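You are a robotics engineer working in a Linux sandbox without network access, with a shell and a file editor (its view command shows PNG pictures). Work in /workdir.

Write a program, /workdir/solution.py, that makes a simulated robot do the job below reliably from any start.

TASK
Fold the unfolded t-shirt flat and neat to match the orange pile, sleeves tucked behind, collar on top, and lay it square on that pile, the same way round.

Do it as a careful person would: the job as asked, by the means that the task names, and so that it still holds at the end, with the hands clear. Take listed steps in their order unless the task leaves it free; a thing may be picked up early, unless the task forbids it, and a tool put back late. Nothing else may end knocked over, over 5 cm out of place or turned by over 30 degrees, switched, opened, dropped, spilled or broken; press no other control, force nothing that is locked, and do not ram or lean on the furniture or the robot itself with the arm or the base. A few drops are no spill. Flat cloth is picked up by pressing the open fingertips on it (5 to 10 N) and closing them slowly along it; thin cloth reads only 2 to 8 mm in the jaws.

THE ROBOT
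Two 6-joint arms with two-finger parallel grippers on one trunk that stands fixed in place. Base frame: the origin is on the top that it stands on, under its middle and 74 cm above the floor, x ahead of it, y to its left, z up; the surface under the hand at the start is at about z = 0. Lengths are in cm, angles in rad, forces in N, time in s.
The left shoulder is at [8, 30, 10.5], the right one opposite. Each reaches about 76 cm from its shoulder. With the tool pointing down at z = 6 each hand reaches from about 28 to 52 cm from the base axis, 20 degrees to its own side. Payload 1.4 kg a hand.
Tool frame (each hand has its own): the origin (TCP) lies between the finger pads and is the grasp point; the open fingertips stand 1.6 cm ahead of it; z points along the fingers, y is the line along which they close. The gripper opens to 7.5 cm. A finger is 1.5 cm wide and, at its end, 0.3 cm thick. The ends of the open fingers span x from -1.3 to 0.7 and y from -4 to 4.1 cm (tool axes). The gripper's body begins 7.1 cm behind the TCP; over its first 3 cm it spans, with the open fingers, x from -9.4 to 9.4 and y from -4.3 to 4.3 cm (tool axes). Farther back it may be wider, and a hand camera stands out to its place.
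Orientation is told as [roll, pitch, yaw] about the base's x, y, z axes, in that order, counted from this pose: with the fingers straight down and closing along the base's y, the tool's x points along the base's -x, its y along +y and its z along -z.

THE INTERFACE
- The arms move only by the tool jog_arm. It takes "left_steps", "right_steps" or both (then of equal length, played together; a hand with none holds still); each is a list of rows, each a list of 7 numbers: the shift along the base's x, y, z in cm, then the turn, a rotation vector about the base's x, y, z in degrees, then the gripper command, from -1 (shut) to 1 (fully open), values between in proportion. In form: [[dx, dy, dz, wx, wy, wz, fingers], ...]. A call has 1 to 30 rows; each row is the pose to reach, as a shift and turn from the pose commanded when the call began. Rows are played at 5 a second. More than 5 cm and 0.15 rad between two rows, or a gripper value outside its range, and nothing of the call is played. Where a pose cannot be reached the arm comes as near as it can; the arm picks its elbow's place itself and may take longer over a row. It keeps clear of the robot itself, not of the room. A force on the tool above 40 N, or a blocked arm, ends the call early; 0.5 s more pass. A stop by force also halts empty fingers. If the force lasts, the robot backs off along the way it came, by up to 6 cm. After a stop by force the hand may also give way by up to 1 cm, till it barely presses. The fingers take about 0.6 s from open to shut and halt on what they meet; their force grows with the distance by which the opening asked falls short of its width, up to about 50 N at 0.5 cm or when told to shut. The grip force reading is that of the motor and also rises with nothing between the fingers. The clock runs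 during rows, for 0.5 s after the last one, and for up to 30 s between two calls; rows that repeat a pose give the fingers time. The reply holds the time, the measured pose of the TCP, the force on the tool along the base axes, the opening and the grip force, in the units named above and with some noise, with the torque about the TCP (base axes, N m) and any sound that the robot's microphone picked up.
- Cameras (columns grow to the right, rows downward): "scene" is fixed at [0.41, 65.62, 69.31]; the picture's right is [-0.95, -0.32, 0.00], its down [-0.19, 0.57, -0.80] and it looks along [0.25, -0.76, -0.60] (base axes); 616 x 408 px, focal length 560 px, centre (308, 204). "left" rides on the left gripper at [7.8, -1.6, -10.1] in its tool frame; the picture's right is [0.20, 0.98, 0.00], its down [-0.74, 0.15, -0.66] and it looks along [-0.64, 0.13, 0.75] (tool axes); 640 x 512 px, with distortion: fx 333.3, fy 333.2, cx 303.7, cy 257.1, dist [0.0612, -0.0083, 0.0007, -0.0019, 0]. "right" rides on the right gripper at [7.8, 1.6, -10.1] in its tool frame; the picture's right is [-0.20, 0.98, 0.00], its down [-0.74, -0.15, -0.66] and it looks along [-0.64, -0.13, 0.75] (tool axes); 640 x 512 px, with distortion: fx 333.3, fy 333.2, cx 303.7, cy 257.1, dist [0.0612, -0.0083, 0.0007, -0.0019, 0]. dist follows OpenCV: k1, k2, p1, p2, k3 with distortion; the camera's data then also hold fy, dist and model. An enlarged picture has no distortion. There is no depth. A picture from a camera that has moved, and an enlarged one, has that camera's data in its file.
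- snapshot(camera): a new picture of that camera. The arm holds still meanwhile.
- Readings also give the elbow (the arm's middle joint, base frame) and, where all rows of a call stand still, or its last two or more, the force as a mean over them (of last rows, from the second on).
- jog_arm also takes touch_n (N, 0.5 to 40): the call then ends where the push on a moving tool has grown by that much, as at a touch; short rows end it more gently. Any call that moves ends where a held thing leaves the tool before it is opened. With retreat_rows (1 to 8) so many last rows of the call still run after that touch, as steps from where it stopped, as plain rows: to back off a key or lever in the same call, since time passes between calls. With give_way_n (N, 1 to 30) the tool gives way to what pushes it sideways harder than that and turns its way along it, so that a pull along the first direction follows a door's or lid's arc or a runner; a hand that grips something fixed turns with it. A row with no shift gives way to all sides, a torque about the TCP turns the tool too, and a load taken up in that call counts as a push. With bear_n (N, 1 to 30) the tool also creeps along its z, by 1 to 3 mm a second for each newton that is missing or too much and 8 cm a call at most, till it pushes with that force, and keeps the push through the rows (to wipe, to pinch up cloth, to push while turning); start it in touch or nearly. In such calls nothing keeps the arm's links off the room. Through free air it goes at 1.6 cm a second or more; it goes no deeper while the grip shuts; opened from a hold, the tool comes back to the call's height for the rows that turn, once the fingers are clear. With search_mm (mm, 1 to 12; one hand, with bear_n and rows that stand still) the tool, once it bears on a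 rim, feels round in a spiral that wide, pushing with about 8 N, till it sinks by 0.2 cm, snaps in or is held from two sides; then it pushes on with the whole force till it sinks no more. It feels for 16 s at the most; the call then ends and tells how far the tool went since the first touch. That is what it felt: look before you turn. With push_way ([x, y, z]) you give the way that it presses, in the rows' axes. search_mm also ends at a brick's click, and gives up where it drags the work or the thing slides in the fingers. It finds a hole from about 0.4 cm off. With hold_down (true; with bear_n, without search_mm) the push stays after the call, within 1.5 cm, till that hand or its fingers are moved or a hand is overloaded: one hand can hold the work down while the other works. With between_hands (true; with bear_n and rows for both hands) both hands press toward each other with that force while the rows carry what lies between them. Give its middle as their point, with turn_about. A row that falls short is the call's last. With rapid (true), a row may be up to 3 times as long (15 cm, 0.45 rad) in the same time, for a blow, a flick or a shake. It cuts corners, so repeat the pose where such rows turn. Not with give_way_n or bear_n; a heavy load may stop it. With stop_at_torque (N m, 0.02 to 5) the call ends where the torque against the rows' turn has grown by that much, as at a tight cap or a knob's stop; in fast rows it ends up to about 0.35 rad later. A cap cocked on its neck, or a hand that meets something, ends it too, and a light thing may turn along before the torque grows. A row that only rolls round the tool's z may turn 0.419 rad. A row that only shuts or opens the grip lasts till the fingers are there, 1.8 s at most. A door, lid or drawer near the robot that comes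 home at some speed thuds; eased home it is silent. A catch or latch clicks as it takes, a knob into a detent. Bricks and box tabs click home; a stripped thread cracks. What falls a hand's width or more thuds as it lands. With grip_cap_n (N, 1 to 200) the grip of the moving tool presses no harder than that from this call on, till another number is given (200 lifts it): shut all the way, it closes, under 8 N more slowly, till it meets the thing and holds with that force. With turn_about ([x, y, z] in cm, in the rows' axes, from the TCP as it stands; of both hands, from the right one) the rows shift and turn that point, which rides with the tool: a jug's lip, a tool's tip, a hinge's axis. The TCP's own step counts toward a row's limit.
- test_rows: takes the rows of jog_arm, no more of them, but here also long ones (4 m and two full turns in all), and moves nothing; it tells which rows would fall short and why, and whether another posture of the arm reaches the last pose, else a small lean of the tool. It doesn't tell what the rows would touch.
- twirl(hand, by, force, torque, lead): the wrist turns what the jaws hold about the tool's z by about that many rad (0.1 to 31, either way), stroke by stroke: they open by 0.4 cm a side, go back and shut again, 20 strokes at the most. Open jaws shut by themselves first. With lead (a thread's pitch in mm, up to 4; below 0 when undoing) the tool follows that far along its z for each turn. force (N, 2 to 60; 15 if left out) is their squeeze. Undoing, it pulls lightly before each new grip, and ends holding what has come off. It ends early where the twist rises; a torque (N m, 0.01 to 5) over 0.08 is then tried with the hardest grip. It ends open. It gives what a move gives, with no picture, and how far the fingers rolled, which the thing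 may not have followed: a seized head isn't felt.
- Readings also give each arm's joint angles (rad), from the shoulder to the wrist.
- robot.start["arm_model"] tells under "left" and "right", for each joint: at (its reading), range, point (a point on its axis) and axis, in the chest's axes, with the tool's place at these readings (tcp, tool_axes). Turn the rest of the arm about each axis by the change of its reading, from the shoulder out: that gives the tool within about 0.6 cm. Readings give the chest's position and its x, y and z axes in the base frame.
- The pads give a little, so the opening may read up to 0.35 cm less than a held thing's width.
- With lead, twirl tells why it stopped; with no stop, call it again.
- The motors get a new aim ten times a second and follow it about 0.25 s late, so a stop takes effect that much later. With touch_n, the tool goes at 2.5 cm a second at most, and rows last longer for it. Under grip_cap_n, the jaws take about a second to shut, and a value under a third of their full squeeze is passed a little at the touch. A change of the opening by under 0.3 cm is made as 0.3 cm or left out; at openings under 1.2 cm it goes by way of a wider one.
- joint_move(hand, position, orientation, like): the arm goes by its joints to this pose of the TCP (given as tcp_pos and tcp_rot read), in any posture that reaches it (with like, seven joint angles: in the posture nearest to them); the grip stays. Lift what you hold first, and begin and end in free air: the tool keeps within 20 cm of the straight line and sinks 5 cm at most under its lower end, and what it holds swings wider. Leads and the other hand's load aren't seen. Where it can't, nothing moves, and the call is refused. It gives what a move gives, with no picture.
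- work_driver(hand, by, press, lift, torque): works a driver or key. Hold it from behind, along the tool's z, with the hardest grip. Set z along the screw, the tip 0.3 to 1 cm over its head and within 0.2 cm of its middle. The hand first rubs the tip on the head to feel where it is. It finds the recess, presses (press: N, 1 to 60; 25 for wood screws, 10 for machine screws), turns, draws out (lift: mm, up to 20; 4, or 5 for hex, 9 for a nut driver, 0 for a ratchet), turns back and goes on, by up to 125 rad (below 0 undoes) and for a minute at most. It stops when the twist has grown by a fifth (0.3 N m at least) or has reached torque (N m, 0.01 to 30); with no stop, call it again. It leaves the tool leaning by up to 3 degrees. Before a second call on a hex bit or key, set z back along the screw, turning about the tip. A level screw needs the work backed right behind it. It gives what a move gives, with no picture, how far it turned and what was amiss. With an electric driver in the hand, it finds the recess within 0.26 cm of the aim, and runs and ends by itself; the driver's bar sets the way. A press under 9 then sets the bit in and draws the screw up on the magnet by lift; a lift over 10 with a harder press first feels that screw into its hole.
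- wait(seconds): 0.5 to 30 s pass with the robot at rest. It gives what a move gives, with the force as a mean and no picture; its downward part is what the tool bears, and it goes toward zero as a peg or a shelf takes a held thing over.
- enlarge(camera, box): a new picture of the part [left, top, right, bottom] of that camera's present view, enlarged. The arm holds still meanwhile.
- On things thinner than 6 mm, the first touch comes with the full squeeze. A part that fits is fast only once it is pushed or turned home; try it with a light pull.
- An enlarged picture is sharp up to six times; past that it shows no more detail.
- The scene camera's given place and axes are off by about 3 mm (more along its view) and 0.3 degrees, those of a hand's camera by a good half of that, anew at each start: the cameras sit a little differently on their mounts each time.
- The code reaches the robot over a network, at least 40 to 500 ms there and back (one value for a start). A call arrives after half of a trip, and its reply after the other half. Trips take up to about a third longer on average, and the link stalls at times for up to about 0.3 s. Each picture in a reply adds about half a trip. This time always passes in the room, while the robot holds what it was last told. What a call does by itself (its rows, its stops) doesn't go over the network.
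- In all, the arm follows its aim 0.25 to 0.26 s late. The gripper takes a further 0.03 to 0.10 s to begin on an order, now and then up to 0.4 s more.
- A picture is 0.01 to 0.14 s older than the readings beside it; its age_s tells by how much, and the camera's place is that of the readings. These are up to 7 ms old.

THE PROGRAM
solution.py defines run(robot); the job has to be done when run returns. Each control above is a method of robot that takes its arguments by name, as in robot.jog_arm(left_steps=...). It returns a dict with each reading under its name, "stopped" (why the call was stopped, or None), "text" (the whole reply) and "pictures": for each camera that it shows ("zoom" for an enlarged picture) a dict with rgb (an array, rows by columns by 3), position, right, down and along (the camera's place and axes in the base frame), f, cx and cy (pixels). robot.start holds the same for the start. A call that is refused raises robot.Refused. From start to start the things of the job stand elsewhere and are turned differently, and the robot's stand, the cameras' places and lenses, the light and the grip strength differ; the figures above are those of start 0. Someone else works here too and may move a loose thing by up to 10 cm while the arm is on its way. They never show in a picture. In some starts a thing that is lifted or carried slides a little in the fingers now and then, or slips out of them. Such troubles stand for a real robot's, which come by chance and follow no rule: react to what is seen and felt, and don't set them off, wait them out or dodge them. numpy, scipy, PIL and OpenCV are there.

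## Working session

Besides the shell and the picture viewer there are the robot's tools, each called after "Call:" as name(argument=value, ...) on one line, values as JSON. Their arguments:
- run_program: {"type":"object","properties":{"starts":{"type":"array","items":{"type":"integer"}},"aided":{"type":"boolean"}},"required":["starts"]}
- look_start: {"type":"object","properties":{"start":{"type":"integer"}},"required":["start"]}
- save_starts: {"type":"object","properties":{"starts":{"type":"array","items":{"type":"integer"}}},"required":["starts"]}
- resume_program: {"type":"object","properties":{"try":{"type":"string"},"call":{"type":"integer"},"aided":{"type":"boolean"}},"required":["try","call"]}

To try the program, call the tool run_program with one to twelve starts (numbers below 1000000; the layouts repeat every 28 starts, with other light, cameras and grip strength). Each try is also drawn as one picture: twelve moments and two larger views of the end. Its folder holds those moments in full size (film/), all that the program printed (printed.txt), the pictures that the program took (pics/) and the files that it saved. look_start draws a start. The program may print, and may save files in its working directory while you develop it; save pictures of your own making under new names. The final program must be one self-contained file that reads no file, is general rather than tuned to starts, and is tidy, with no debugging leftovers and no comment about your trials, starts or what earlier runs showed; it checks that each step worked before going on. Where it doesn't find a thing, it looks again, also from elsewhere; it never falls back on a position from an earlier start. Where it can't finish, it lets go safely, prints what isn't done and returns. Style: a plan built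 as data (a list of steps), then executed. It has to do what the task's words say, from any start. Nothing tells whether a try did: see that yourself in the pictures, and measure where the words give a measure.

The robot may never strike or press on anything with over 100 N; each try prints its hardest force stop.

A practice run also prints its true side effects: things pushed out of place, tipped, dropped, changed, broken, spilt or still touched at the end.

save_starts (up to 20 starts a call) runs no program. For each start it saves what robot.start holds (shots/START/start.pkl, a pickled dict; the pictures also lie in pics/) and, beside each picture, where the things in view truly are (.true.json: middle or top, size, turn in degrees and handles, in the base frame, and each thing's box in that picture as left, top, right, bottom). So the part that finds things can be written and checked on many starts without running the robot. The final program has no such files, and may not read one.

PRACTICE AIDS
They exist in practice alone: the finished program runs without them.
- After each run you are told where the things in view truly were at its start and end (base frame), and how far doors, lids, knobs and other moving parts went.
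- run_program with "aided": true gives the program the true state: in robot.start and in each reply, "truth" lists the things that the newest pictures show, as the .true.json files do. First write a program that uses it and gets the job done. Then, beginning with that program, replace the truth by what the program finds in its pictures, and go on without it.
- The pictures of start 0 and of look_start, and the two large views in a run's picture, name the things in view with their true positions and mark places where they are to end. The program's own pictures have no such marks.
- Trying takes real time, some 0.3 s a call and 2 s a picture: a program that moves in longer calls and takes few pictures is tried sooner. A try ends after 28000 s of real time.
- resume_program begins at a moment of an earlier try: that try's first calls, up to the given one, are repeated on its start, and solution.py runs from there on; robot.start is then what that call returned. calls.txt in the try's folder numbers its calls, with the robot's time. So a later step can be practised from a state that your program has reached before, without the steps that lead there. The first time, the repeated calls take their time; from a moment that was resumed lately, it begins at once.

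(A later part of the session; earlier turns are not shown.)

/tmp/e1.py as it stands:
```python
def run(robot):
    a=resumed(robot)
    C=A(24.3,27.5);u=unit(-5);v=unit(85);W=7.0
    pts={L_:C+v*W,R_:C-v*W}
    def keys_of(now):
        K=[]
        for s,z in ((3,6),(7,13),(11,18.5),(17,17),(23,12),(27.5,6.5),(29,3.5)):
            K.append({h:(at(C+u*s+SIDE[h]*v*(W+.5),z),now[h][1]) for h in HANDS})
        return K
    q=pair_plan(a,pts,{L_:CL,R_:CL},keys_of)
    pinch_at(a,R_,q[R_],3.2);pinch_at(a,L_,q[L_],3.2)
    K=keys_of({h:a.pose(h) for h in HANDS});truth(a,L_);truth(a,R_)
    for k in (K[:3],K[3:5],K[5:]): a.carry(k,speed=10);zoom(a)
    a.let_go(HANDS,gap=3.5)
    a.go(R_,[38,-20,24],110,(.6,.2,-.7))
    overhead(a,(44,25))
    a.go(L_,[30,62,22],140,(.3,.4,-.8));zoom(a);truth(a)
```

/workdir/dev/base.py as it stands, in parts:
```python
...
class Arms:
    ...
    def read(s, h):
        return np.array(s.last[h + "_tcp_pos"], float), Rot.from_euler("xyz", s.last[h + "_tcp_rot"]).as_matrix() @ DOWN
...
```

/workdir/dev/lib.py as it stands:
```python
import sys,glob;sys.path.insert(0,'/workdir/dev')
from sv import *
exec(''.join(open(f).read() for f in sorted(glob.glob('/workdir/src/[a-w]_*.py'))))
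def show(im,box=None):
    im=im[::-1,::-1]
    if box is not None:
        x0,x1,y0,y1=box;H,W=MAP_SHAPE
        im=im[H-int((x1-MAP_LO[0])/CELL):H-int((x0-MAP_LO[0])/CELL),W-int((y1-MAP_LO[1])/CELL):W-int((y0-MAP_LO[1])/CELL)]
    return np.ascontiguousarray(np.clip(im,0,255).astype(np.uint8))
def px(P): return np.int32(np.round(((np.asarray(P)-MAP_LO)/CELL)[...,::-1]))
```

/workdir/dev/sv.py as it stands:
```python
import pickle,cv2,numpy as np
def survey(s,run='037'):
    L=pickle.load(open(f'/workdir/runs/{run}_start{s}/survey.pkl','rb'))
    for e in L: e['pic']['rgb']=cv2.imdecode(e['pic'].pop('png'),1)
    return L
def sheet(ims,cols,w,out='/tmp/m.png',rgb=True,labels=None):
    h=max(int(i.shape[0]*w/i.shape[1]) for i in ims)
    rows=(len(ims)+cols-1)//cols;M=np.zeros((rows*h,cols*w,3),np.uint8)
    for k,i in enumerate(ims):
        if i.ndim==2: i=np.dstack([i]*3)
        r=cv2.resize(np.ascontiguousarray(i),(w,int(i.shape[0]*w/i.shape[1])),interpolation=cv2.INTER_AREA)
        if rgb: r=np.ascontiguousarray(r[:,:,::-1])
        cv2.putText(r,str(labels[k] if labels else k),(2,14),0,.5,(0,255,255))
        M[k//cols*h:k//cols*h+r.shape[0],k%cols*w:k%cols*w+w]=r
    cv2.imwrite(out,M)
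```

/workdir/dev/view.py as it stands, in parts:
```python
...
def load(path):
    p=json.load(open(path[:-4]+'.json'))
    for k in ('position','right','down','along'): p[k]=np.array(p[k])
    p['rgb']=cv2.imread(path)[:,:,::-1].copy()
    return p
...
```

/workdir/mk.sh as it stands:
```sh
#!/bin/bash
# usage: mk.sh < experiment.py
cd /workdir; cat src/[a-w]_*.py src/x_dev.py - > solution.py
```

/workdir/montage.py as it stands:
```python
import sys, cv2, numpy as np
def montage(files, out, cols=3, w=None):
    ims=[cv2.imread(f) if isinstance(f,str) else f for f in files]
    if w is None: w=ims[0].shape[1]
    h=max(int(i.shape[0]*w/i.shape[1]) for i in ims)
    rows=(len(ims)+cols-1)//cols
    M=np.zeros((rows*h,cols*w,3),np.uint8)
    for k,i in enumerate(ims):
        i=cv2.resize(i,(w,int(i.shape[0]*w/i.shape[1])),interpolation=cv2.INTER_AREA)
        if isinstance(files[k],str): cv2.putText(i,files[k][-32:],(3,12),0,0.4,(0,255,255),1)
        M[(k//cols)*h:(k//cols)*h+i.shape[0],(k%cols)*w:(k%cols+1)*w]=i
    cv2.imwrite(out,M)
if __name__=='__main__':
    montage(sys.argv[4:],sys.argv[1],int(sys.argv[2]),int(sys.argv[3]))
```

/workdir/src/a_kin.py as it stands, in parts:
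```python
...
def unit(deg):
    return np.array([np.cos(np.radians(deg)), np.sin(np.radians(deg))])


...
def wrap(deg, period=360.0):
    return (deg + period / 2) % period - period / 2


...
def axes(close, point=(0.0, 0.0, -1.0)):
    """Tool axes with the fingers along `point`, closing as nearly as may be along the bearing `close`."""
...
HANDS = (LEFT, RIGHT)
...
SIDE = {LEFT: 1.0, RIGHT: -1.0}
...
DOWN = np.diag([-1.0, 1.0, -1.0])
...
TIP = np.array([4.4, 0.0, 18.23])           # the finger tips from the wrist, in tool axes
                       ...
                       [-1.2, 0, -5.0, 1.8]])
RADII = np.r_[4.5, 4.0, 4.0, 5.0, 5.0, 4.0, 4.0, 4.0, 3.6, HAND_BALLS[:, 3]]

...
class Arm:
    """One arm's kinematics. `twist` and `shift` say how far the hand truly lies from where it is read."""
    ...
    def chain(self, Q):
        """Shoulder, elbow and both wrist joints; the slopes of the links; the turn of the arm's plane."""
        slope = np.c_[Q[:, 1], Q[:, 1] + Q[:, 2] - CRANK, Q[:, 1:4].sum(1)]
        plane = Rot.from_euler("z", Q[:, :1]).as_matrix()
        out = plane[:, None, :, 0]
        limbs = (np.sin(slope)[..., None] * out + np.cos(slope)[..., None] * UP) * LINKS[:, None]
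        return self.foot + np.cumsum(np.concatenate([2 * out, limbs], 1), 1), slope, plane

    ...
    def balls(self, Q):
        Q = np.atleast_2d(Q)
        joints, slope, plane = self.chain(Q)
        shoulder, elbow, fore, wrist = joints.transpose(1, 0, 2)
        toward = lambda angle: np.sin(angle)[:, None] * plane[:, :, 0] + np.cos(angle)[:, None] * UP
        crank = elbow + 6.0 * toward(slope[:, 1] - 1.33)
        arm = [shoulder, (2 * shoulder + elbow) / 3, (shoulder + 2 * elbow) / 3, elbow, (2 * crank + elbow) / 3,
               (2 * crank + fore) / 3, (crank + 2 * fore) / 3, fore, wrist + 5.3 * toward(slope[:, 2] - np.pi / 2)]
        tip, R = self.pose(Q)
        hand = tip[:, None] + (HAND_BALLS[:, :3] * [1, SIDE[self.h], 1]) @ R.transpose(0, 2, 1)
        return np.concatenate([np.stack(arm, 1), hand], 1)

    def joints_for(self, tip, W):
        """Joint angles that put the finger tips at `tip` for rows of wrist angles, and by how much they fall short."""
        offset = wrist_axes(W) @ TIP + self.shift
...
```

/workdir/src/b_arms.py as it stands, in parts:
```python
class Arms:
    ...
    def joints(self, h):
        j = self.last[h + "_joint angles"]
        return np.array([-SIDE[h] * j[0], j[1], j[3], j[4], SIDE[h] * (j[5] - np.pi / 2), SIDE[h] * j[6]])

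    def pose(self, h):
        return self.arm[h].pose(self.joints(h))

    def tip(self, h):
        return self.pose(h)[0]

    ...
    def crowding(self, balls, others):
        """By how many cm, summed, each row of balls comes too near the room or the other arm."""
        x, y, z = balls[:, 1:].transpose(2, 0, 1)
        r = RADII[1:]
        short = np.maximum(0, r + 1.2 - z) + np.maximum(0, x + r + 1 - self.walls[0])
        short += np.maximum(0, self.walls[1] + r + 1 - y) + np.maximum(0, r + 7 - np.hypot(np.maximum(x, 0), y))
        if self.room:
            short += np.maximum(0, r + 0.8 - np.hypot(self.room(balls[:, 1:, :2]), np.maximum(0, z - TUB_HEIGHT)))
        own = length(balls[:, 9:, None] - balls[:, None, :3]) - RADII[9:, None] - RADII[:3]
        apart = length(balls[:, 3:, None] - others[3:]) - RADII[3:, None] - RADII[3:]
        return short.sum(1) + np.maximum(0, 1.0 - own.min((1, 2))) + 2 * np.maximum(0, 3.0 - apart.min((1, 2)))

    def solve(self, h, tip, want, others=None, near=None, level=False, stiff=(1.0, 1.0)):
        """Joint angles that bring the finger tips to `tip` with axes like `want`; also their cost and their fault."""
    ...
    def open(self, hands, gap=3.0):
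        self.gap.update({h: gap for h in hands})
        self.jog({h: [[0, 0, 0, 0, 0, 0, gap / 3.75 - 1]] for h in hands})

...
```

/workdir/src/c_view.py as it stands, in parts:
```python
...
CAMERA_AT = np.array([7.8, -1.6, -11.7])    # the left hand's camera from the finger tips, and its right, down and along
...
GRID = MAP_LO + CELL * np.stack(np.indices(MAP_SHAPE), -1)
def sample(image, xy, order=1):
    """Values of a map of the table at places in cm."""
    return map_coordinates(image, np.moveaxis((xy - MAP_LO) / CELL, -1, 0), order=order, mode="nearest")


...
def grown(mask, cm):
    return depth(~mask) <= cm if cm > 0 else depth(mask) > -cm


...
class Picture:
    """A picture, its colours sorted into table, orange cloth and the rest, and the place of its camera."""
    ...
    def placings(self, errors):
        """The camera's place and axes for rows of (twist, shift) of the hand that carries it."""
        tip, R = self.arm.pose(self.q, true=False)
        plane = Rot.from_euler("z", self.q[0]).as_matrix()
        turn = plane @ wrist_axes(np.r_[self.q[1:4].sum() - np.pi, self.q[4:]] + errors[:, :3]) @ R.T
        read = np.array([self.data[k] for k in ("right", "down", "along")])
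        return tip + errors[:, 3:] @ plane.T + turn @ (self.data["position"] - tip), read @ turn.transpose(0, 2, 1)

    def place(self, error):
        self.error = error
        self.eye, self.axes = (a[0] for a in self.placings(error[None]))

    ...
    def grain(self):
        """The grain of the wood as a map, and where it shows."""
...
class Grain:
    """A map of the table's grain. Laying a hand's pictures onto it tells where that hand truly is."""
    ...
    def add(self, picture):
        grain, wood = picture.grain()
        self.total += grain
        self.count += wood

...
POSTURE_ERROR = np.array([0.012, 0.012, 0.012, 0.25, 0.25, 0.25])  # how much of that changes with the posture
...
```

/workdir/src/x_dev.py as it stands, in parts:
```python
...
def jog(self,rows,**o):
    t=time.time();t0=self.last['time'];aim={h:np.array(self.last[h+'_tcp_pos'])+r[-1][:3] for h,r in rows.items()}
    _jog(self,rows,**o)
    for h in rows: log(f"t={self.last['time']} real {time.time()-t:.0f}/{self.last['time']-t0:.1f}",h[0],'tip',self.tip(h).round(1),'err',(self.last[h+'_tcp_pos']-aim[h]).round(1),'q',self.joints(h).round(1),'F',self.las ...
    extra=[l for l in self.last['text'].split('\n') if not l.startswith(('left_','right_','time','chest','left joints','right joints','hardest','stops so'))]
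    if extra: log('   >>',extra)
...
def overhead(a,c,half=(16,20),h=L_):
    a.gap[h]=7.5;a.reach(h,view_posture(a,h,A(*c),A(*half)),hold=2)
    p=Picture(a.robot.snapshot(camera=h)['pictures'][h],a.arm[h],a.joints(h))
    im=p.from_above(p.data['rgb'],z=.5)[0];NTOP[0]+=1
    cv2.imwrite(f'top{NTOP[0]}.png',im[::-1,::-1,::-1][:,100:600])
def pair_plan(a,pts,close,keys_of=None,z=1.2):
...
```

View /tmp/m.png

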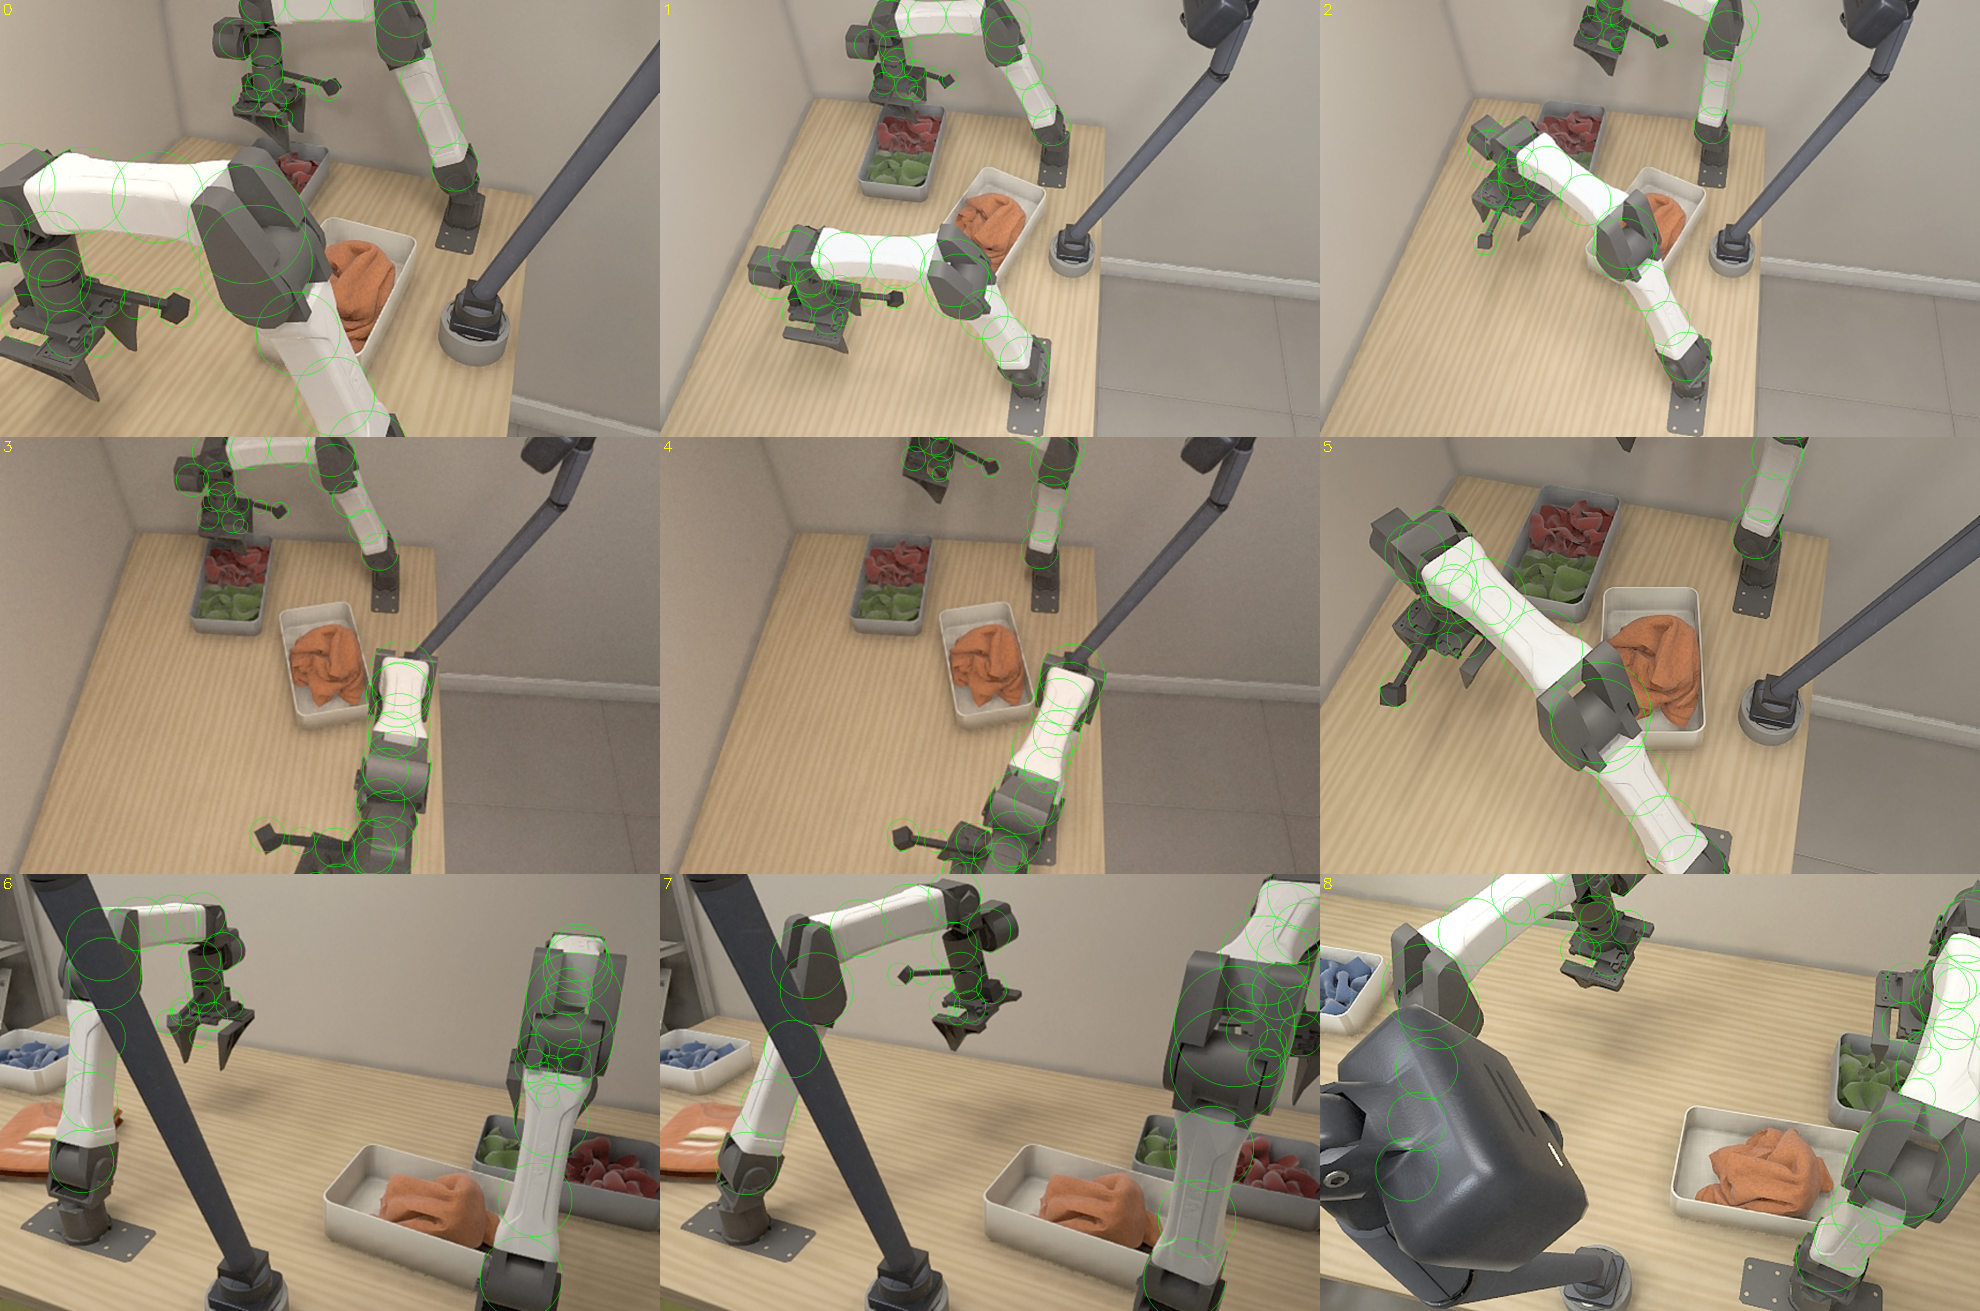

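```bash
cd /workdir; python3 - <<'E'
s=open('src/a_kin.py').read()
old=s[s.index("        arm = [shoulder, (2 * shoulder"):s.index("        hand = tip[:, None]")]
new='''        tip, R = self.pose(Q)
        off = tip - R @ TIP - wrist
        fore, motor = fore + off, wrist + off + 6.2 * toward(slope[:, 2] - np.pi / 2)
        arm = [shoulder, (2 * shoulder + elbow) / 3, (shoulder + 2 * elbow) / 3, elbow, (2 * crank + elbow) / 3,
               (2 * crank + fore) / 3, (crank + 2 * fore) / 3, fore, motor]
'''
s=s.replace(old,new).replace("4.0, 4.0, 4.0, 3.6, HAND","4.0, 4.0, 4.3, 4.2, HAND")
open('src/a_kin.py','w').write(s)
s=open('src/b_arms.py').read()
s=s.replace("2 * np.maximum(0, 3.0 - apart.min((1, 2)))","2 * np.maximum(0, 3.5 - apart.min((1, 2)))")
open('src/b_arms.py','w').write(s)
s=open('src/x_dev.py').read()
s=s.replace("self.joints(h).round(1)","self.joints(h).round(2)").replace("im[::-1,::-1,::-1][:,100:600])","np.uint8(im[::-1,::-1,::-1][:,100:600]))")
open('src/x_dev.py','w').write(s)
E
(echo CL=-5; cat /tmp/e1.py) | ./mk.sh
```

```text
(no output)
```

Call:
resume_program(try="034_start27", call=156, aided=true)

```text
start 27: the program ran to its end; ended at 307 s after 29 calls; force stops 1, the hardest at 40 N; side effects: none; picture: runs/040_start27/film.png
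truly, at the start (base frame, cm): orange t-shirt middle [20.2, -8.1, 3.9], its own corners (two of the hem, then the upper outer ends) [[21.4, -2.8, 0.5], [22.0, -9.3, 0.6], [23.6, -16.1, 0.5], [15.0, -2.1, 0.5]], the middle of its top edge [21.6, -13.5, 4.5], 17% lying open; red napkin middle [43.3, -31.1, 2.0], its own corners [[35.5, -36.4, 2.3], [51.3, -37.0, 0.7], [51.2, -24.7, 0.5], [35.8, -24.8, 1.0]], 24% lying open; napkin tub middle [43.3, -24.5, 3.0], turned -90.0 degrees; green napkin middle [43.4, -17.8, 2.0], its own corners [[36.3, -26.6, 0.6], [50.9, -25.8, 0.6], [51.2, -12.2, 0.7], [35.4, -12.8, 0.5]], 27% lying open; laundry tub middle [20.6, -8.0, 3.5], turned -81.0 degrees
truly, at the end (base frame, cm): orange t-shirt middle [49.6, 25.0, 1.5], its own corners (two of the hem, then the upper outer ends) [[61.4, 28.3, 2.5], [59.2, 20.8, 2.1], [54.2, 20.8, 1.9], [43.2, 33.1, 1.7]], the middle of its top edge [57.4, 24.2, 0.6], 29% lying open; folded orange t-shirt middle [19.0, 69.3, 3.1], turned -87.0 degrees; green napkin middle [43.4, -17.8, 2.0], its own corners [[36.3, -26.6, 0.6], [50.9, -25.8, 0.6], [51.2, -12.2, 0.7], [35.4, -12.8, 0.5]], 27% lying open; napkin tub middle [43.3, -24.5, 3.0], turned -90.0 degrees; folded orange t-shirt middle [20.1, 69.8, 1.0], turned -90.0 degrees; red napkin middle [43.3, -31.1, 2.0], its own corners [[35.5, -36.4, 2.3], [51.3, -37.0, 0.7], [51.2, -24.7, 0.5], [35.8, -24.8, 1.0]], 24% lying open; laundry tub middle [20.6, -8.0, 3.5], turned -81.0 degrees; towel tub middle [43.3, 87.5, 3.0], turned -90.0 degrees; blue tea towel middle [43.7, 87.7, 2.0], its own corners [[51.2, 78.5, 1.2], [47.4, 98.1, 0.5], [35.8, 97.5, 2.2], [35.4, 78.4, 4.4]], 25% lying open
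```

```bash
cd /workdir; R=$(ls -d runs/* | tail -1); cat $R/log.txt | cut -c1-200 ; python3 montage.py /tmp/m.png 4 480 $(ls $R/pics/*.png | tail -8)
```

```text
  plan 0 0 1.02 0.0 {'right': array([ 1.1,  1. ,  0.8,  1.2,  0.2, -2. ]), 'left': array([ 0.1,  0.3,  2. ,  1.1,  0.1, -0.5])}
  plan 0 180 0.38 0.0 {'right': array([ 1.1,  1. ,  0.8,  1.3,  0.2, -2. ]), 'left': array([ 0.6,  0. ,  2.3,  1. , -0.2,  1.2])}
  plan 180 0 0.64 0.0 {'right': array([1.2, 1.1, 0.6, 1.2, 0.1, 0.2]), 'left': array([ 0.8, -0.1,  2.4,  1. , -0.8, -1.8])}
  plan 180 180 0.17 0.0 {'right': array([1.2, 1.1, 0.6, 1.2, 0.1, 0.3]), 'left': array([ 0.8,  0.3,  2.1,  1.1, -0.4,  0.7])}
t=265.2 real 2/4.8 r tip [24.  20.5  7.4] err [ 0.2 -0.1  0.2] q [1.21 0.94 0.58 1.2  0.13 0.28] F [-0.7, 0.0, 1.3] gap 3.17 0.0
t=266.6 real 3/1.4 r tip [23.5 20.6  1.1] err [-0.1  0.1 -0.1] q [1.22 1.08 0.54 1.2  0.13 0.29] F [-2.1, -5.3, -2.2] gap 3.17 0.1
t=269.9 real 13/3.3 r tip [23.7 20.6  0.1] err [ 0.1  0.  -0.9] q [1.22 1.04 0.64 1.12 0.12 0.28] F [-2.9, -6.5, 8.8] gap 0.29 49.6
t=273.1 real 12/3.2 l tip [25.  34.5  7.4] err [ 0.  -0.   0.2] q [ 0.82  0.29  1.98  1.42 -0.44  0.66] F [-0.3, 0.2, 1.6] gap 3.24 0.1
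t=274.4 real 8/1.3 l tip [24.8 34.3  1.7] err [-0.1 -0.1  0.6] q [ 0.77  0.33  2.11  1.17 -0.37  0.72] F [-1.0, 10.9, 14.4] gap 3.24 0.1
t=277.0 real 14/2.6 l tip [25.2 34.2  1.7] err [ 0.4 -0.1 -0. ] q [ 0.76  0.33  2.1   1.16 -0.38  0.73] F [0.2, 5.1, 9.5] gap 0.0 39.0
t=278.4 real 6/1.4 l tip [24.6 34.6  3.7] err [-0.3  0.1 -0.5] q [ 0.82  0.36  2.05  1.29 -0.4   0.67] F [1.9, 2.5, -1.9] gap 4.0 0.0
t=279.6 real 4/1.2 l tip [24.8 34.4  1.8] err [-0.2 -0.   0.5] q [ 0.77  0.34  2.1   1.18 -0.37  0.7 ] F [-2.5, 8.9, 11.1] gap 3.96 0.1
t=282.2 real 11/2.6 l tip [25.1 34.1  1.8] err [ 0.4 -0.3  0.1] q [ 0.77  0.33  2.11  1.17 -0.39  0.71] F [-1.1, -1.1, 0.3] gap 0.0 39.1
   >> ['stopped in row 8 (left hand): the force on the tool passed its limit at 40 N (the readings are from after the stop); the commanded pose is now the measured one']
t=283.9 real 6/1.7 l tip [24.9 34.6  4.1] err [ 0.   0.2 -0.1] q [ 0.8   0.36  2.02  1.31 -0.4   0.67] F [1.5, 1.6, -0.1] gap 4.75 0.1
t=285.1 real 4/1.2 l tip [24.8 34.4  1.7] err [-0.1 -0.   0.5] q [ 0.77  0.33  2.11  1.17 -0.37  0.7 ] F [0.1, 9.9, 11.8] gap 4.75 0.1
t=287.8 real 18/2.7 l tip [25.  34.3  1.7] err [ 0.1 -0.2 -0.1] q [ 0.77  0.33  2.11  1.17 -0.38  0.71] F [0.2, 6.7, 11.5] gap 0.11 50.7
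   shirt {'own_corners': [[61.5, 28.3, 2.4], [59.3, 20.6, 2.0], [31.4, 27.9, 3.3], [31.5, 26.7, 2.4]], 'neck': [20.8, 28.1, 0.3], 'lies_open': 0.55, 'top_z': 3.9}
   shirt {'own_corners': [[61.5, 28.3, 2.4], [59.3, 20.6, 2.0], [31.4, 27.9, 3.3], [31.5, 26.7, 2.4]], 'neck': [20.8, 28.2, 0.3], 'lies_open': 0.54, 'top_z': 3.9}
t=291.0 real 22/3.2 l tip [35.6 34.3 17.8] err [-0.2  0.3 -0.7] q [ 0.55  0.15  1.53  1.48 -0.43  1.09] F [1.2, 2.1, -0.9] gap 0.11 49.8
t=291.0 real 22/3.2 r tip [34.5 19.  18.4] err [-0.1 -0.  -0.2] q [0.97 0.78 0.56 1.06 0.31 0.41] F [-5.5, -7.4, -5.0] gap 0.29 50.0
t=293.6 real 8/2.6 l tip [47.8 32.9 12.2] err [-0.1 -0.1  0.2] q [ 0.39  0.69  1.04  1.5  -0.51  1.25] F [-6.0, -1.7, -1.8] gap 0.11 49.3
t=293.6 real 8/2.6 r tip [46.4 18.1 11.7] err [-0.2  0.1 -0.3] q [0.8  0.95 0.57 0.82 0.38 0.59] F [7.3, 7.7, 1.3] gap 0.29 49.8
t=295.5 real 8/1.9 l tip [54.  32.5  3.7] err [0.1 0.1 0.2] q [ 0.34  1.09  0.67  1.49 -0.52  1.29] F [0.0, -1.4, 2.1] gap 0.11 50.3
t=295.5 real 8/1.9 r tip [52.6 17.5  3.9] err [0.  0.  0.4] q [0.72 1.13 0.55 0.63 0.39 0.63] F [1.6, 2.5, 1.3] gap 0.29 50.7
t=296.6 real 4/1.1 l tip [54.  32.3  3.5] err [ 0.  -0.1 -0.2] q [ 0.33  1.09  0.67  1.49 -0.52  1.29] F [-0.3, 0.3, 0.1] gap 3.49 0.0
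t=296.6 real 4/1.1 r tip [52.8 17.6  4. ] err [ 0.1  0.1 -0. ] q [0.72 1.16 0.5  0.66 0.39 0.63] F [-6.0, -5.7, -1.2] gap 3.49 0.2
t=297.8 real 4/1.2 l tip [54.1 32.4 12.4] err [ 0.1  0.  -0.2] q [ 0.34  0.87  0.74  1.48 -0.54  1.38] F [9.6, 3.5, 1.9] gap 3.49 0.0
t=297.8 real 4/1.2 r tip [52.8 17.4 12.5] err [ 0.  -0.2 -0.5] q [0.71 0.99 0.58 0.61 0.43 0.6 ] F [-7.2, -6.9, -1.4] gap 3.49 0.0
t=300.4 real 4/2.6 r tip [ 38.2 -19.9  24.3] err [0.1 0.  0.3] q [ 0.27 -0.23  1.62  0.95  0.07  0.05] F [2.7, -0.1, 4.1] gap 3.49 0.0
t=303.1 real 1/2.7 l tip [32.8 35.8 30.7] err [-0.   0.3 -0.1] q [ 0.7  -0.35  1.59  1.44 -0.5   1.97] F [-0.7, -1.6, -2.7] gap 7.49 0.1
t=306.9 real 2/3.8 l tip [29.9 61.6 22.3] err [-0.1 -0.4  0.4] q [ 0.93  0.35  0.98  1.36 -0.   -0.09] F [-2.8, -3.4, -3.6] gap 7.49 0.1
   shirt {'own_corners': [[61.4, 28.3, 2.5], [59.2, 20.8, 2.1], [54.2, 20.8, 1.9], [43.2, 33.1, 1.7]], 'neck': [57.4, 24.2, 0.6], 'lies_open': 0.29, 'top_z': 5.4}
```

View /tmp/m.png

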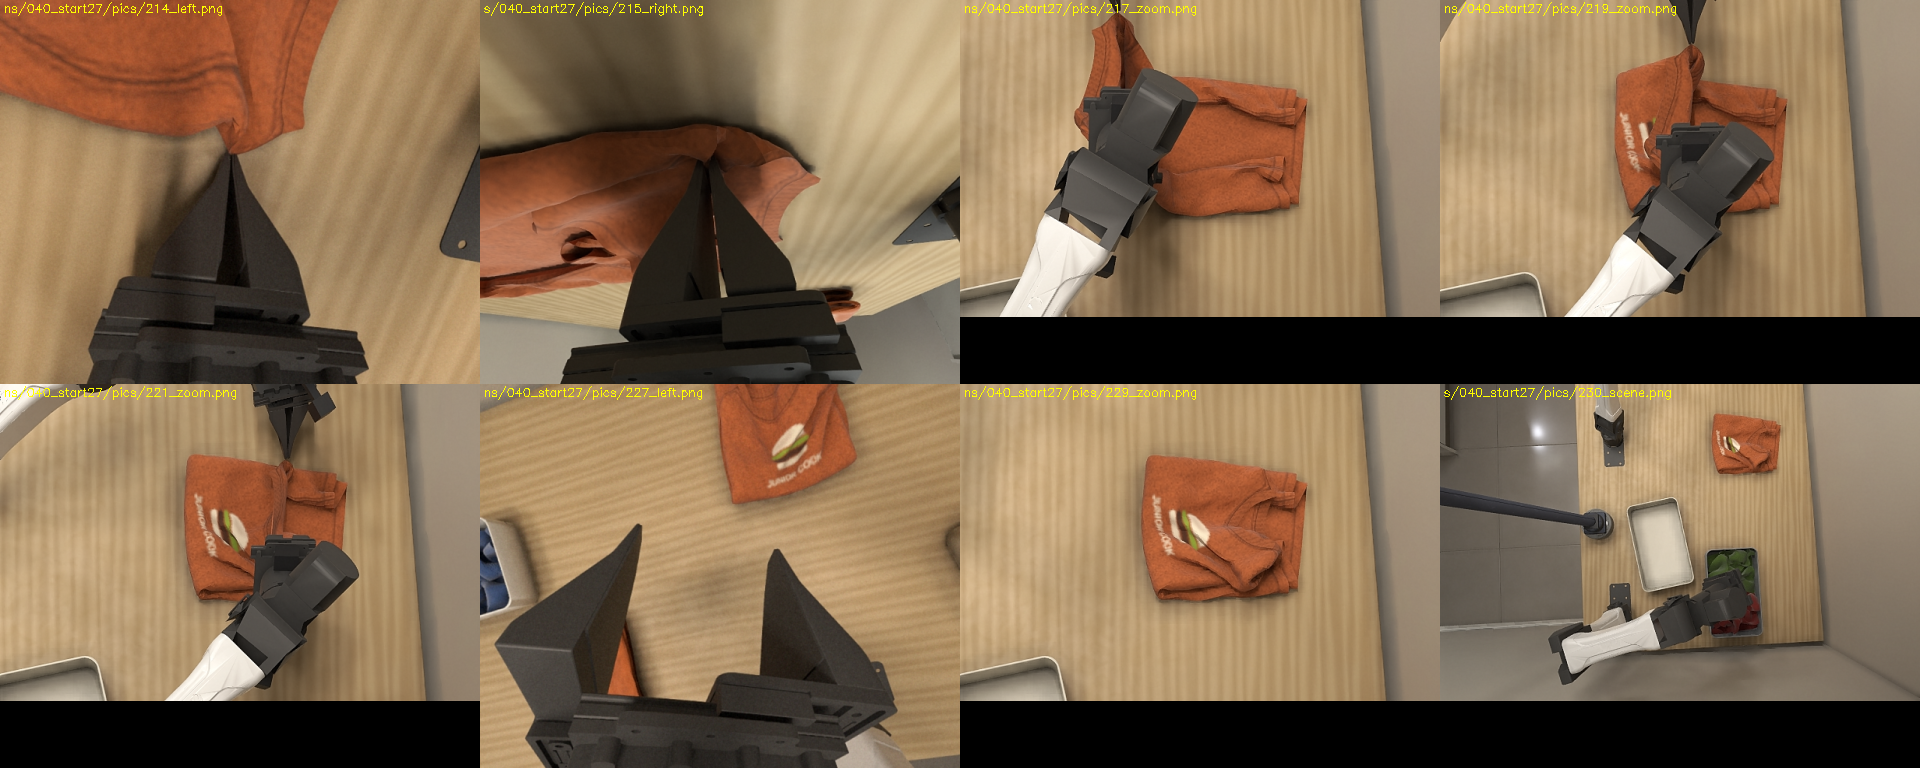

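```bash
cd /workdir; cat > /tmp/c3.py <<'E'
# per-view likelihoods
import sys;sys.path.insert(0,'/workdir/dev')
from lib import *
C=pickle.load(open('/tmp/cal0.pkl','rb'));C.update(pickle.load(open('/tmp/cal6.pkl','rb')))
OUT={}
for s in map(int,sys.argv[1:]):
    L=survey(s);arm={h:Arm(h) for h in HANDS};G=Grain()
    for e in L:
        if e['kind'] in('scene','zoom'): G.add(Picture(e['pic']))
    mean=G.total/np.maximum(G.count,1);known=(G.count>0).astype(np.float32)
    for h in HANDS:
        P=[Picture(e['pic'],arm[h],e['q'][h]) for e in L if e['kind']==h];OUT[s,h]=[]
        for p,(q,y,c) in zip(P,C[s,h][1]):
            if c<.8: continue
            for it in range(2):
                p.place(y);g,w=p.grain();i,j=np.nonzero(w&grown(G.count>0,-.6));i,j=i[::3],j[::3]
                if len(i)<1000: break
                rays=(np.c_[GRID[i,j],0*i]-p.eye)@p.axes.T;y0=y
                def res(x):
                    eye,ax=p.placings(x[None]);d=rays@ax[0];pl=eye[0,:2]-d[:,:2]*eye[0,2]/d[:,2:]
                    return np.r_[(sample(mean,pl)-g[i,j])/.01,(x-y0)/POSTURE_ERROR*.3]
                r=least_squares(res,y,x_scale=POSTURE_ERROR,loss='soft_l1');y=r.x
            else:
                J=r.jac[:-6];s2=np.mean(r.fun[:-6]**2);OUT[s,h].append((q,y,J.T@J/s2/12,len(i)))
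pickle.dump(OUT,open(f'/tmp/lik{sys.argv[1]}.pkl','wb'))
E
export OMP_NUM_THREADS=1; python3 /tmp/c3.py 0 1 2 3 4 5 & python3 /tmp/c3.py 6 7 8 9 10 11; wait
python3 - <<'E'
import pickle,numpy as np
np.set_printoptions(suppress=True,linewidth=200,precision=2)
U=np.r_[[57.3]*3,1,1,1]
O=pickle.load(open('/tmp/lik0.pkl','rb'))
for k in ((2,'left'),(3,'left'),(4,'right')):
    for q,y,I,n in O[k]: print(k,q,y*U,np.sqrt(np.diag(np.linalg.inv(I)))*U,n)
E
```

```text
(2, 'left') [-0.    0.44  1.26  1.45 -0.    0.01] [-0.79  1.37 -1.53 -0.48 -0.02  0.22] [0.02 0.03 0.04 0.01 0.01 0.01] 11277
(2, 'left') [ 1.14 -0.19  1.31  1.45 -0.56  1.96] [ 0.09  0.8  -0.79 -0.52  0.65 -0.01] [0.02 0.01 0.01 0.01 0.   0.01] 14208
(2, 'left') [ 1.27 -0.35  1.72  1.45 -0.3   1.72] [-0.37  2.31 -1.46 -0.45 -0.01  0.29] [0.13 0.06 0.06 0.02 0.01 0.02] 1857
(2, 'left') [-1.31 -0.36  2.03  1.45  0.64 -1.97] [-0.67  2.4  -1.59  0.06 -0.29  0.55] [0.06 0.02 0.02 0.01 0.01 0.01] 12870
(2, 'left') [-0.56 -0.19  1.41  1.41 -0.02  0.2 ] [-0.47  1.91 -1.73 -0.58 -0.19  0.26] [0.01 0.01 0.01 0.   0.   0.  ] 20919
(2, 'left') [ 0.14 -0.28  1.16  1.47 -0.44  1.97] [-0.55  1.13 -1.22 -0.72 -0.06 -0.01] [0.   0.02 0.01 0.   0.   0.  ] 24165
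(2, 'left') [-1.19 -0.24  1.37  1.46  0.69 -1.96] [-1.07  2.   -2.47 -0.11 -0.75  0.63] [0.02 0.01 0.01 0.   0.   0.  ] 22785
(2, 'left') [-0.42  0.65  0.69  1.5   0.01  0.03] [-0.43  1.83 -1.55 -0.37 -0.4   0.23] [0.02 0.04 0.02 0.01 0.01 0.01] 11958
(2, 'left') [-0.32  0.53  0.93  1.47 -0.02  1.35] [-0.42  1.66 -1.56 -0.48 -0.22  0.11] [0.02 0.03 0.02 0.01 0.01 0.01] 13901
(2, 'left') [-0.51  0.54  0.91  1.48 -0.02 -1.32] [-0.62  1.85 -1.37 -0.19  0.12  0.33] [0.02 0.03 0.02 0.01 0.01 0.01] 12624
(3, 'left') [-0.01  0.43  1.27  1.44 -0.    0.01] [-3.25  1.96 -1.21  0.43 -0.09 -0.01] [0.02 0.08 0.07 0.01 0.02 0.01] 7668
(3, 'left') [ 1.13 -0.2   1.31  1.44 -0.55  1.97] [-2.68  1.84 -0.93 -0.23  0.92  0.16] [0.02 0.01 0.01 0.   0.   0.  ] 8079
(3, 'left') [ 1.28 -0.35  1.73  1.45 -0.3   1.72] [-2.63  3.94 -1.85  0.07  0.21  0.18] [0.1  0.11 0.09 0.02 0.01 0.02] 2222
(3, 'left') [-1.3  -0.35  2.01  1.45  0.64 -1.97] [-4.05  2.34 -1.35  0.71 -0.55  0.72] [0.07 0.03 0.03 0.01 0.01 0.01] 9533
(3, 'left') [-0.56 -0.19  1.41  1.42 -0.01  0.21] [-3.43  2.15 -1.11  0.65 -0.41  0.51] [0.01 0.03 0.01 0.01 0.   0.01] 17278
(3, 'left') [ 0.13 -0.28  1.18  1.45 -0.44  1.97] [-3.22  1.75 -0.84 -0.55 -0.08  0.5 ] [0.01 0.02 0.01 0.   0.01 0.  ] 18474
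(3, 'left') [-1.18 -0.25  1.38  1.44  0.68 -1.98] [-3.91  2.01 -1.58  0.75 -1.01  1.3 ] [0.02 0.01 0.01 0.   0.   0.  ] 17339
(3, 'left') [-0.42  0.66  0.68  1.51  0.    0.04] [-3.26  2.06 -1.2   0.64 -0.28  0.25] [0.01 0.03 0.02 0.01 0.   0.01] 11554
(3, 'left') [-0.32  0.55  0.89  1.49 -0.    1.35] [-3.18  2.08 -1.27  0.34 -0.68  0.2 ] [0.01 0.03 0.01 0.   0.01 0.01] 12038
(3, 'left') [-0.52  0.55  0.88  1.49 -0.02 -1.32] [-3.06  2.07 -0.97  1.   -0.41  0.65] [0.02 0.03 0.02 0.01 0.01 0.01] 9075
(4, 'right') [ 0.01  0.43  1.27  1.43  0.   -0.01] [ 4.5   0.57  1.11 -1.03  0.23 -0.18] [0.02 0.07 0.1  0.01 0.02 0.01] 2240
(4, 'right') [ 0.58 -0.15  1.33  1.42  0.11 -0.2 ] [ 5.2  -0.08  1.08 -0.93 -0.62 -1.51] [0.01 0.02 0.01 0.01 0.01 0.01] 13602
(4, 'right') [ 1.41  0.01  1.12  1.46 -0.71  1.95] [ 6.15  0.03  0.99 -0.16 -0.92 -2.07] [0.04 0.01 0.02 0.01 0.01 0.01] 12681
(4, 'right') [-0.35 -0.31  1.26  1.45  0.64 -1.9 ] [ 5.55  0.21  0.76 -0.08  0.6  -1.71] [0.01 0.03 0.02 0.01 0.01 0.01] 9602
(4, 'right') [0.6  0.73 0.6  1.38 0.01 0.01] [ 5.62 -0.19  1.03 -0.95 -0.01 -1.55] [0.02 0.03 0.02 0.01 0.01 0.01] 10163
(4, 'right') [ 1.45 -0.35  1.94  1.46 -0.45  1.97] [ 5.82 -0.4   0.5  -0.7  -0.82 -1.09] [0.1  0.05 0.05 0.03 0.01 0.02] 2470
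```

```bash
cd /workdir; cat > /tmp/c4.py <<'E'
import sys;sys.path.insert(0,'/workdir/dev')
from lib import *
np.set_printoptions(suppress=True,linewidth=220,precision=2)
U=np.r_[[57.3]*3,1,1,1];d=np.radians
O=pickle.load(open('/tmp/lik0.pkl','rb'));O.update(pickle.load(open('/tmp/lik6.pkl','rb')))
def toerr(a,q,tip,R):
    t0,R0=a.pose(q,False);pl=Rot.from_euler('z',q[0]).as_matrix()
    W=Rot.from_matrix(pl.T@R@DOWN).as_euler('YXZ')-np.r_[q[1:4].sum()-np.pi,q[4:]]
    return np.r_[wrap(W,2*np.pi),pl.T@(tip-t0)]
def cols(h,q):
    a=Arm(h);t0,R0=a.pose(q,False);e=1e-4;C={};I=np.eye(3);rv=lambda v:Rot.from_rotvec(v).as_matrix()
    C['J']=np.array([toerr(a,q,*a.pose(q+e*v,False)) for v in np.eye(6)]).T/e,d([2]*6)
    C['T']=np.eye(6)[:,:3],d([3]*3);C['S']=np.eye(6)[:,3:],np.array([.6]*3)
    eye=t0+R0@(CAMERA_AT*[1,SIDE[h],1])
    C['cam']=np.array([toerr(a,q,eye+rv(R0@v*e)@(t0-eye),rv(R0@v*e)@R0) for v in I]+[toerr(a,q,t0+R0@v*e,R0) for v in I]).T/e,np.r_[d([.2]*3),[.18]*3]
    c=np.array([45,0,0])
    C['world']=np.array([toerr(a,q,c+rv(v*e)@(t0-c),rv(v*e)@R0) for v in I]+[toerr(a,q,t0+v*e,R0) for v in I[:2]]+[toerr(a,q,t0+(eye-c)*e,R0)]).T/e,np.r_[d([.3]*3),.7,.7,.008]
    C['tool']=np.array([toerr(a,q,t0,rv(R0@v*e)@R0) for v in I]).T/e,d([2]*3)
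    C['toolS']=np.array([toerr(a,q,t0+R0@v*e,R0) for v in I]).T/e,np.array([.6]*3)
    C['baseS']=np.array([toerr(a,q,t0+v*e,R0) for v in I]).T/e,np.array([.6]*3)
    J,_,_=a.chain(q[None]);J=J[0];out=np.r_[unit(np.degrees(q[0])),0];m=(J[3]+t0)/2
    tq=np.array([(m-J[0])@out+(J[1]-J[0])@out+(J[2]-J[0])@out*.7,(m-J[1])@out+(J[2]-J[1])@out*.7,(m-J[2])@out,(R0[:,2]@np.r_[unit(np.degrees(q[0])+90),0])*10])
    C['G']=C['J'][0][:,1:5]*tq,d(np.array([1/100,1/50,1/15,1/10]))
    C['B']=C['J'][0][:,1:5]*np.tanh(tq/2),d([.3]*4)
    return C
N=np.r_[d([.15]*3),[.08]*3]
D={k:[(cols(k[1],q),y) for q,y,I,n in v if n>2000] for k,v in O.items()}
for M in (['T','S'],['J'],['J','T'],['J','S'],['J','G'],['J','tool'],['J','toolS'],['J','baseS'],['J','tool','toolS'],['J','toolS','baseS'],['J','G','B'],['J','T','G'],['J','toolS','G'],['J','tool','toolS','G']):
    M=M+['cam','world'];R=[];ev=0;X=[]
    for k,v in D.items():
        A_=np.vstack([np.hstack([C[m][0]*C[m][1] for m in M])/N[:,None] for C,y in v]);b=np.concatenate([y/N for C,y in v])
        H=A_.T@A_+np.eye(A_.shape[1]);x=np.linalg.solve(H,A_.T@b);r=b-A_@x;R.append(r.reshape(-1,6)*N*U)
        ev+=r@r+x@x+np.linalg.slogdet(H)[1];X.append(x*np.concatenate([v[0][0][m][1] for m in M]))
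    R=np.vstack(R);print(M[:-2],round(ev),np.sqrt((R**2).mean(0)))
    if len(sys.argv)>1 and '+'.join(M[:-2])==sys.argv[1]:
        for k,x in zip(D,X): print('   ',k,x[:6]*57.3,x[6:-12]*float(sys.argv[2]))
E
python3 /tmp/c4.py J 1
```

```text
['T', 'S'] 6503 [0.23 0.25 0.22 0.17 0.18 0.21]
['J'] 5804 [0.24 0.24 0.2  0.18 0.18 0.16]
    (0, 'left') [ 0.89  0.09 -2.2  -1.09  0.16  0.08] []
    (0, 'right') [-0.25  2.   -2.74  3.91  2.37  1.73] []
    (1, 'left') [ 1.02  0.27  0.69 -1.68 -2.45  1.16] []
    (1, 'right') [ 0.42  1.37 -0.96  2.12 -1.28 -1.15] []
    (2, 'left') [-0.51  0.13 -0.53  0.53  1.57 -0.96] []
    (2, 'right') [ 0.88  0.57 -0.41  0.99 -2.72  3.5 ] []
    (3, 'left') [-1.11 -0.84  0.99 -3.4   2.56 -0.29] []
    (3, 'right') [-0.03  0.62 -0.78  2.49 -0.69 -5.55] []
    (4, 'left') [-0.72 -1.2   0.19 -2.9   1.23 -0.7 ] []
    (4, 'right') [-0.06  1.33 -0.23  4.82  0.3   0.83] []
    (5, 'left') [-0.69 -0.67  0.82 -1.64  1.62  0.53] []
    (5, 'right') [-0.28  0.5   0.01  0.38  0.23 -0.24] []
    (6, 'left') [-0.4   0.49 -0.21  3.54  1.08 -0.05] []
    (6, 'right') [-0.59  0.28 -0.62 -1.53  1.65 -1.71] []
    (7, 'left') [ 0.88 -0.46 -1.82  0.5   0.16 -1.89] []
    (7, 'right') [ 0.19 -0.42  0.17  1.57  0.08  2.49] []
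    (8, 'left') [ 0.42 -0.21  0.15  0.39 -1.53  6.17] []
    (8, 'right') [ 0.29  1.01 -0.47  2.94 -1.44  1.46] []
    (9, 'left') [-0.36 -0.37  1.01 -0.76  1.63  1.45] []
    (9, 'right') [ 0.16  0.86 -0.41  2.48 -0.5  -1.68] []
    (10, 'left') [ 0.32  1.22 -1.32  1.44 -1.06  2.23] []
    (10, 'right') [-0.04 -0.5   0.56 -1.38  1.18 -2.24] []
    (11, 'left') [-0.53 -0.52  0.16 -2.05  2.09 -1.23] []
    (11, 'right') [ 0.44 -0.13 -0.68  0.98 -0.19 -2.69] []
['J', 'T'] 5579 [0.23 0.23 0.2  0.16 0.17 0.14]
['J', 'S'] 5226 [0.23 0.24 0.19 0.12 0.16 0.14]
['J', 'G'] 5420 [0.2  0.24 0.2  0.16 0.17 0.13]
['J', 'tool'] 5999 [0.24 0.24 0.2  0.18 0.18 0.16]
['J', 'toolS'] 5833 [0.24 0.24 0.2  0.18 0.17 0.15]
['J', 'baseS'] 5698 [0.24 0.24 0.21 0.17 0.18 0.15]
['J', 'tool', 'toolS'] 6027 [0.24 0.24 0.2  0.18 0.17 0.16]
['J', 'toolS', 'baseS'] 5736 [0.24 0.24 0.21 0.17 0.17 0.15]
['J', 'G', 'B'] 5421 [0.19 0.23 0.2  0.15 0.17 0.13]
['J', 'T', 'G'] 5273 [0.18 0.22 0.2  0.13 0.17 0.12]
['J', 'toolS', 'G'] 5430 [0.19 0.24 0.2  0.16 0.16 0.13]
['J', 'tool', 'toolS', 'G'] 5607 [0.19 0.24 0.2  0.16 0.16 0.13]
```

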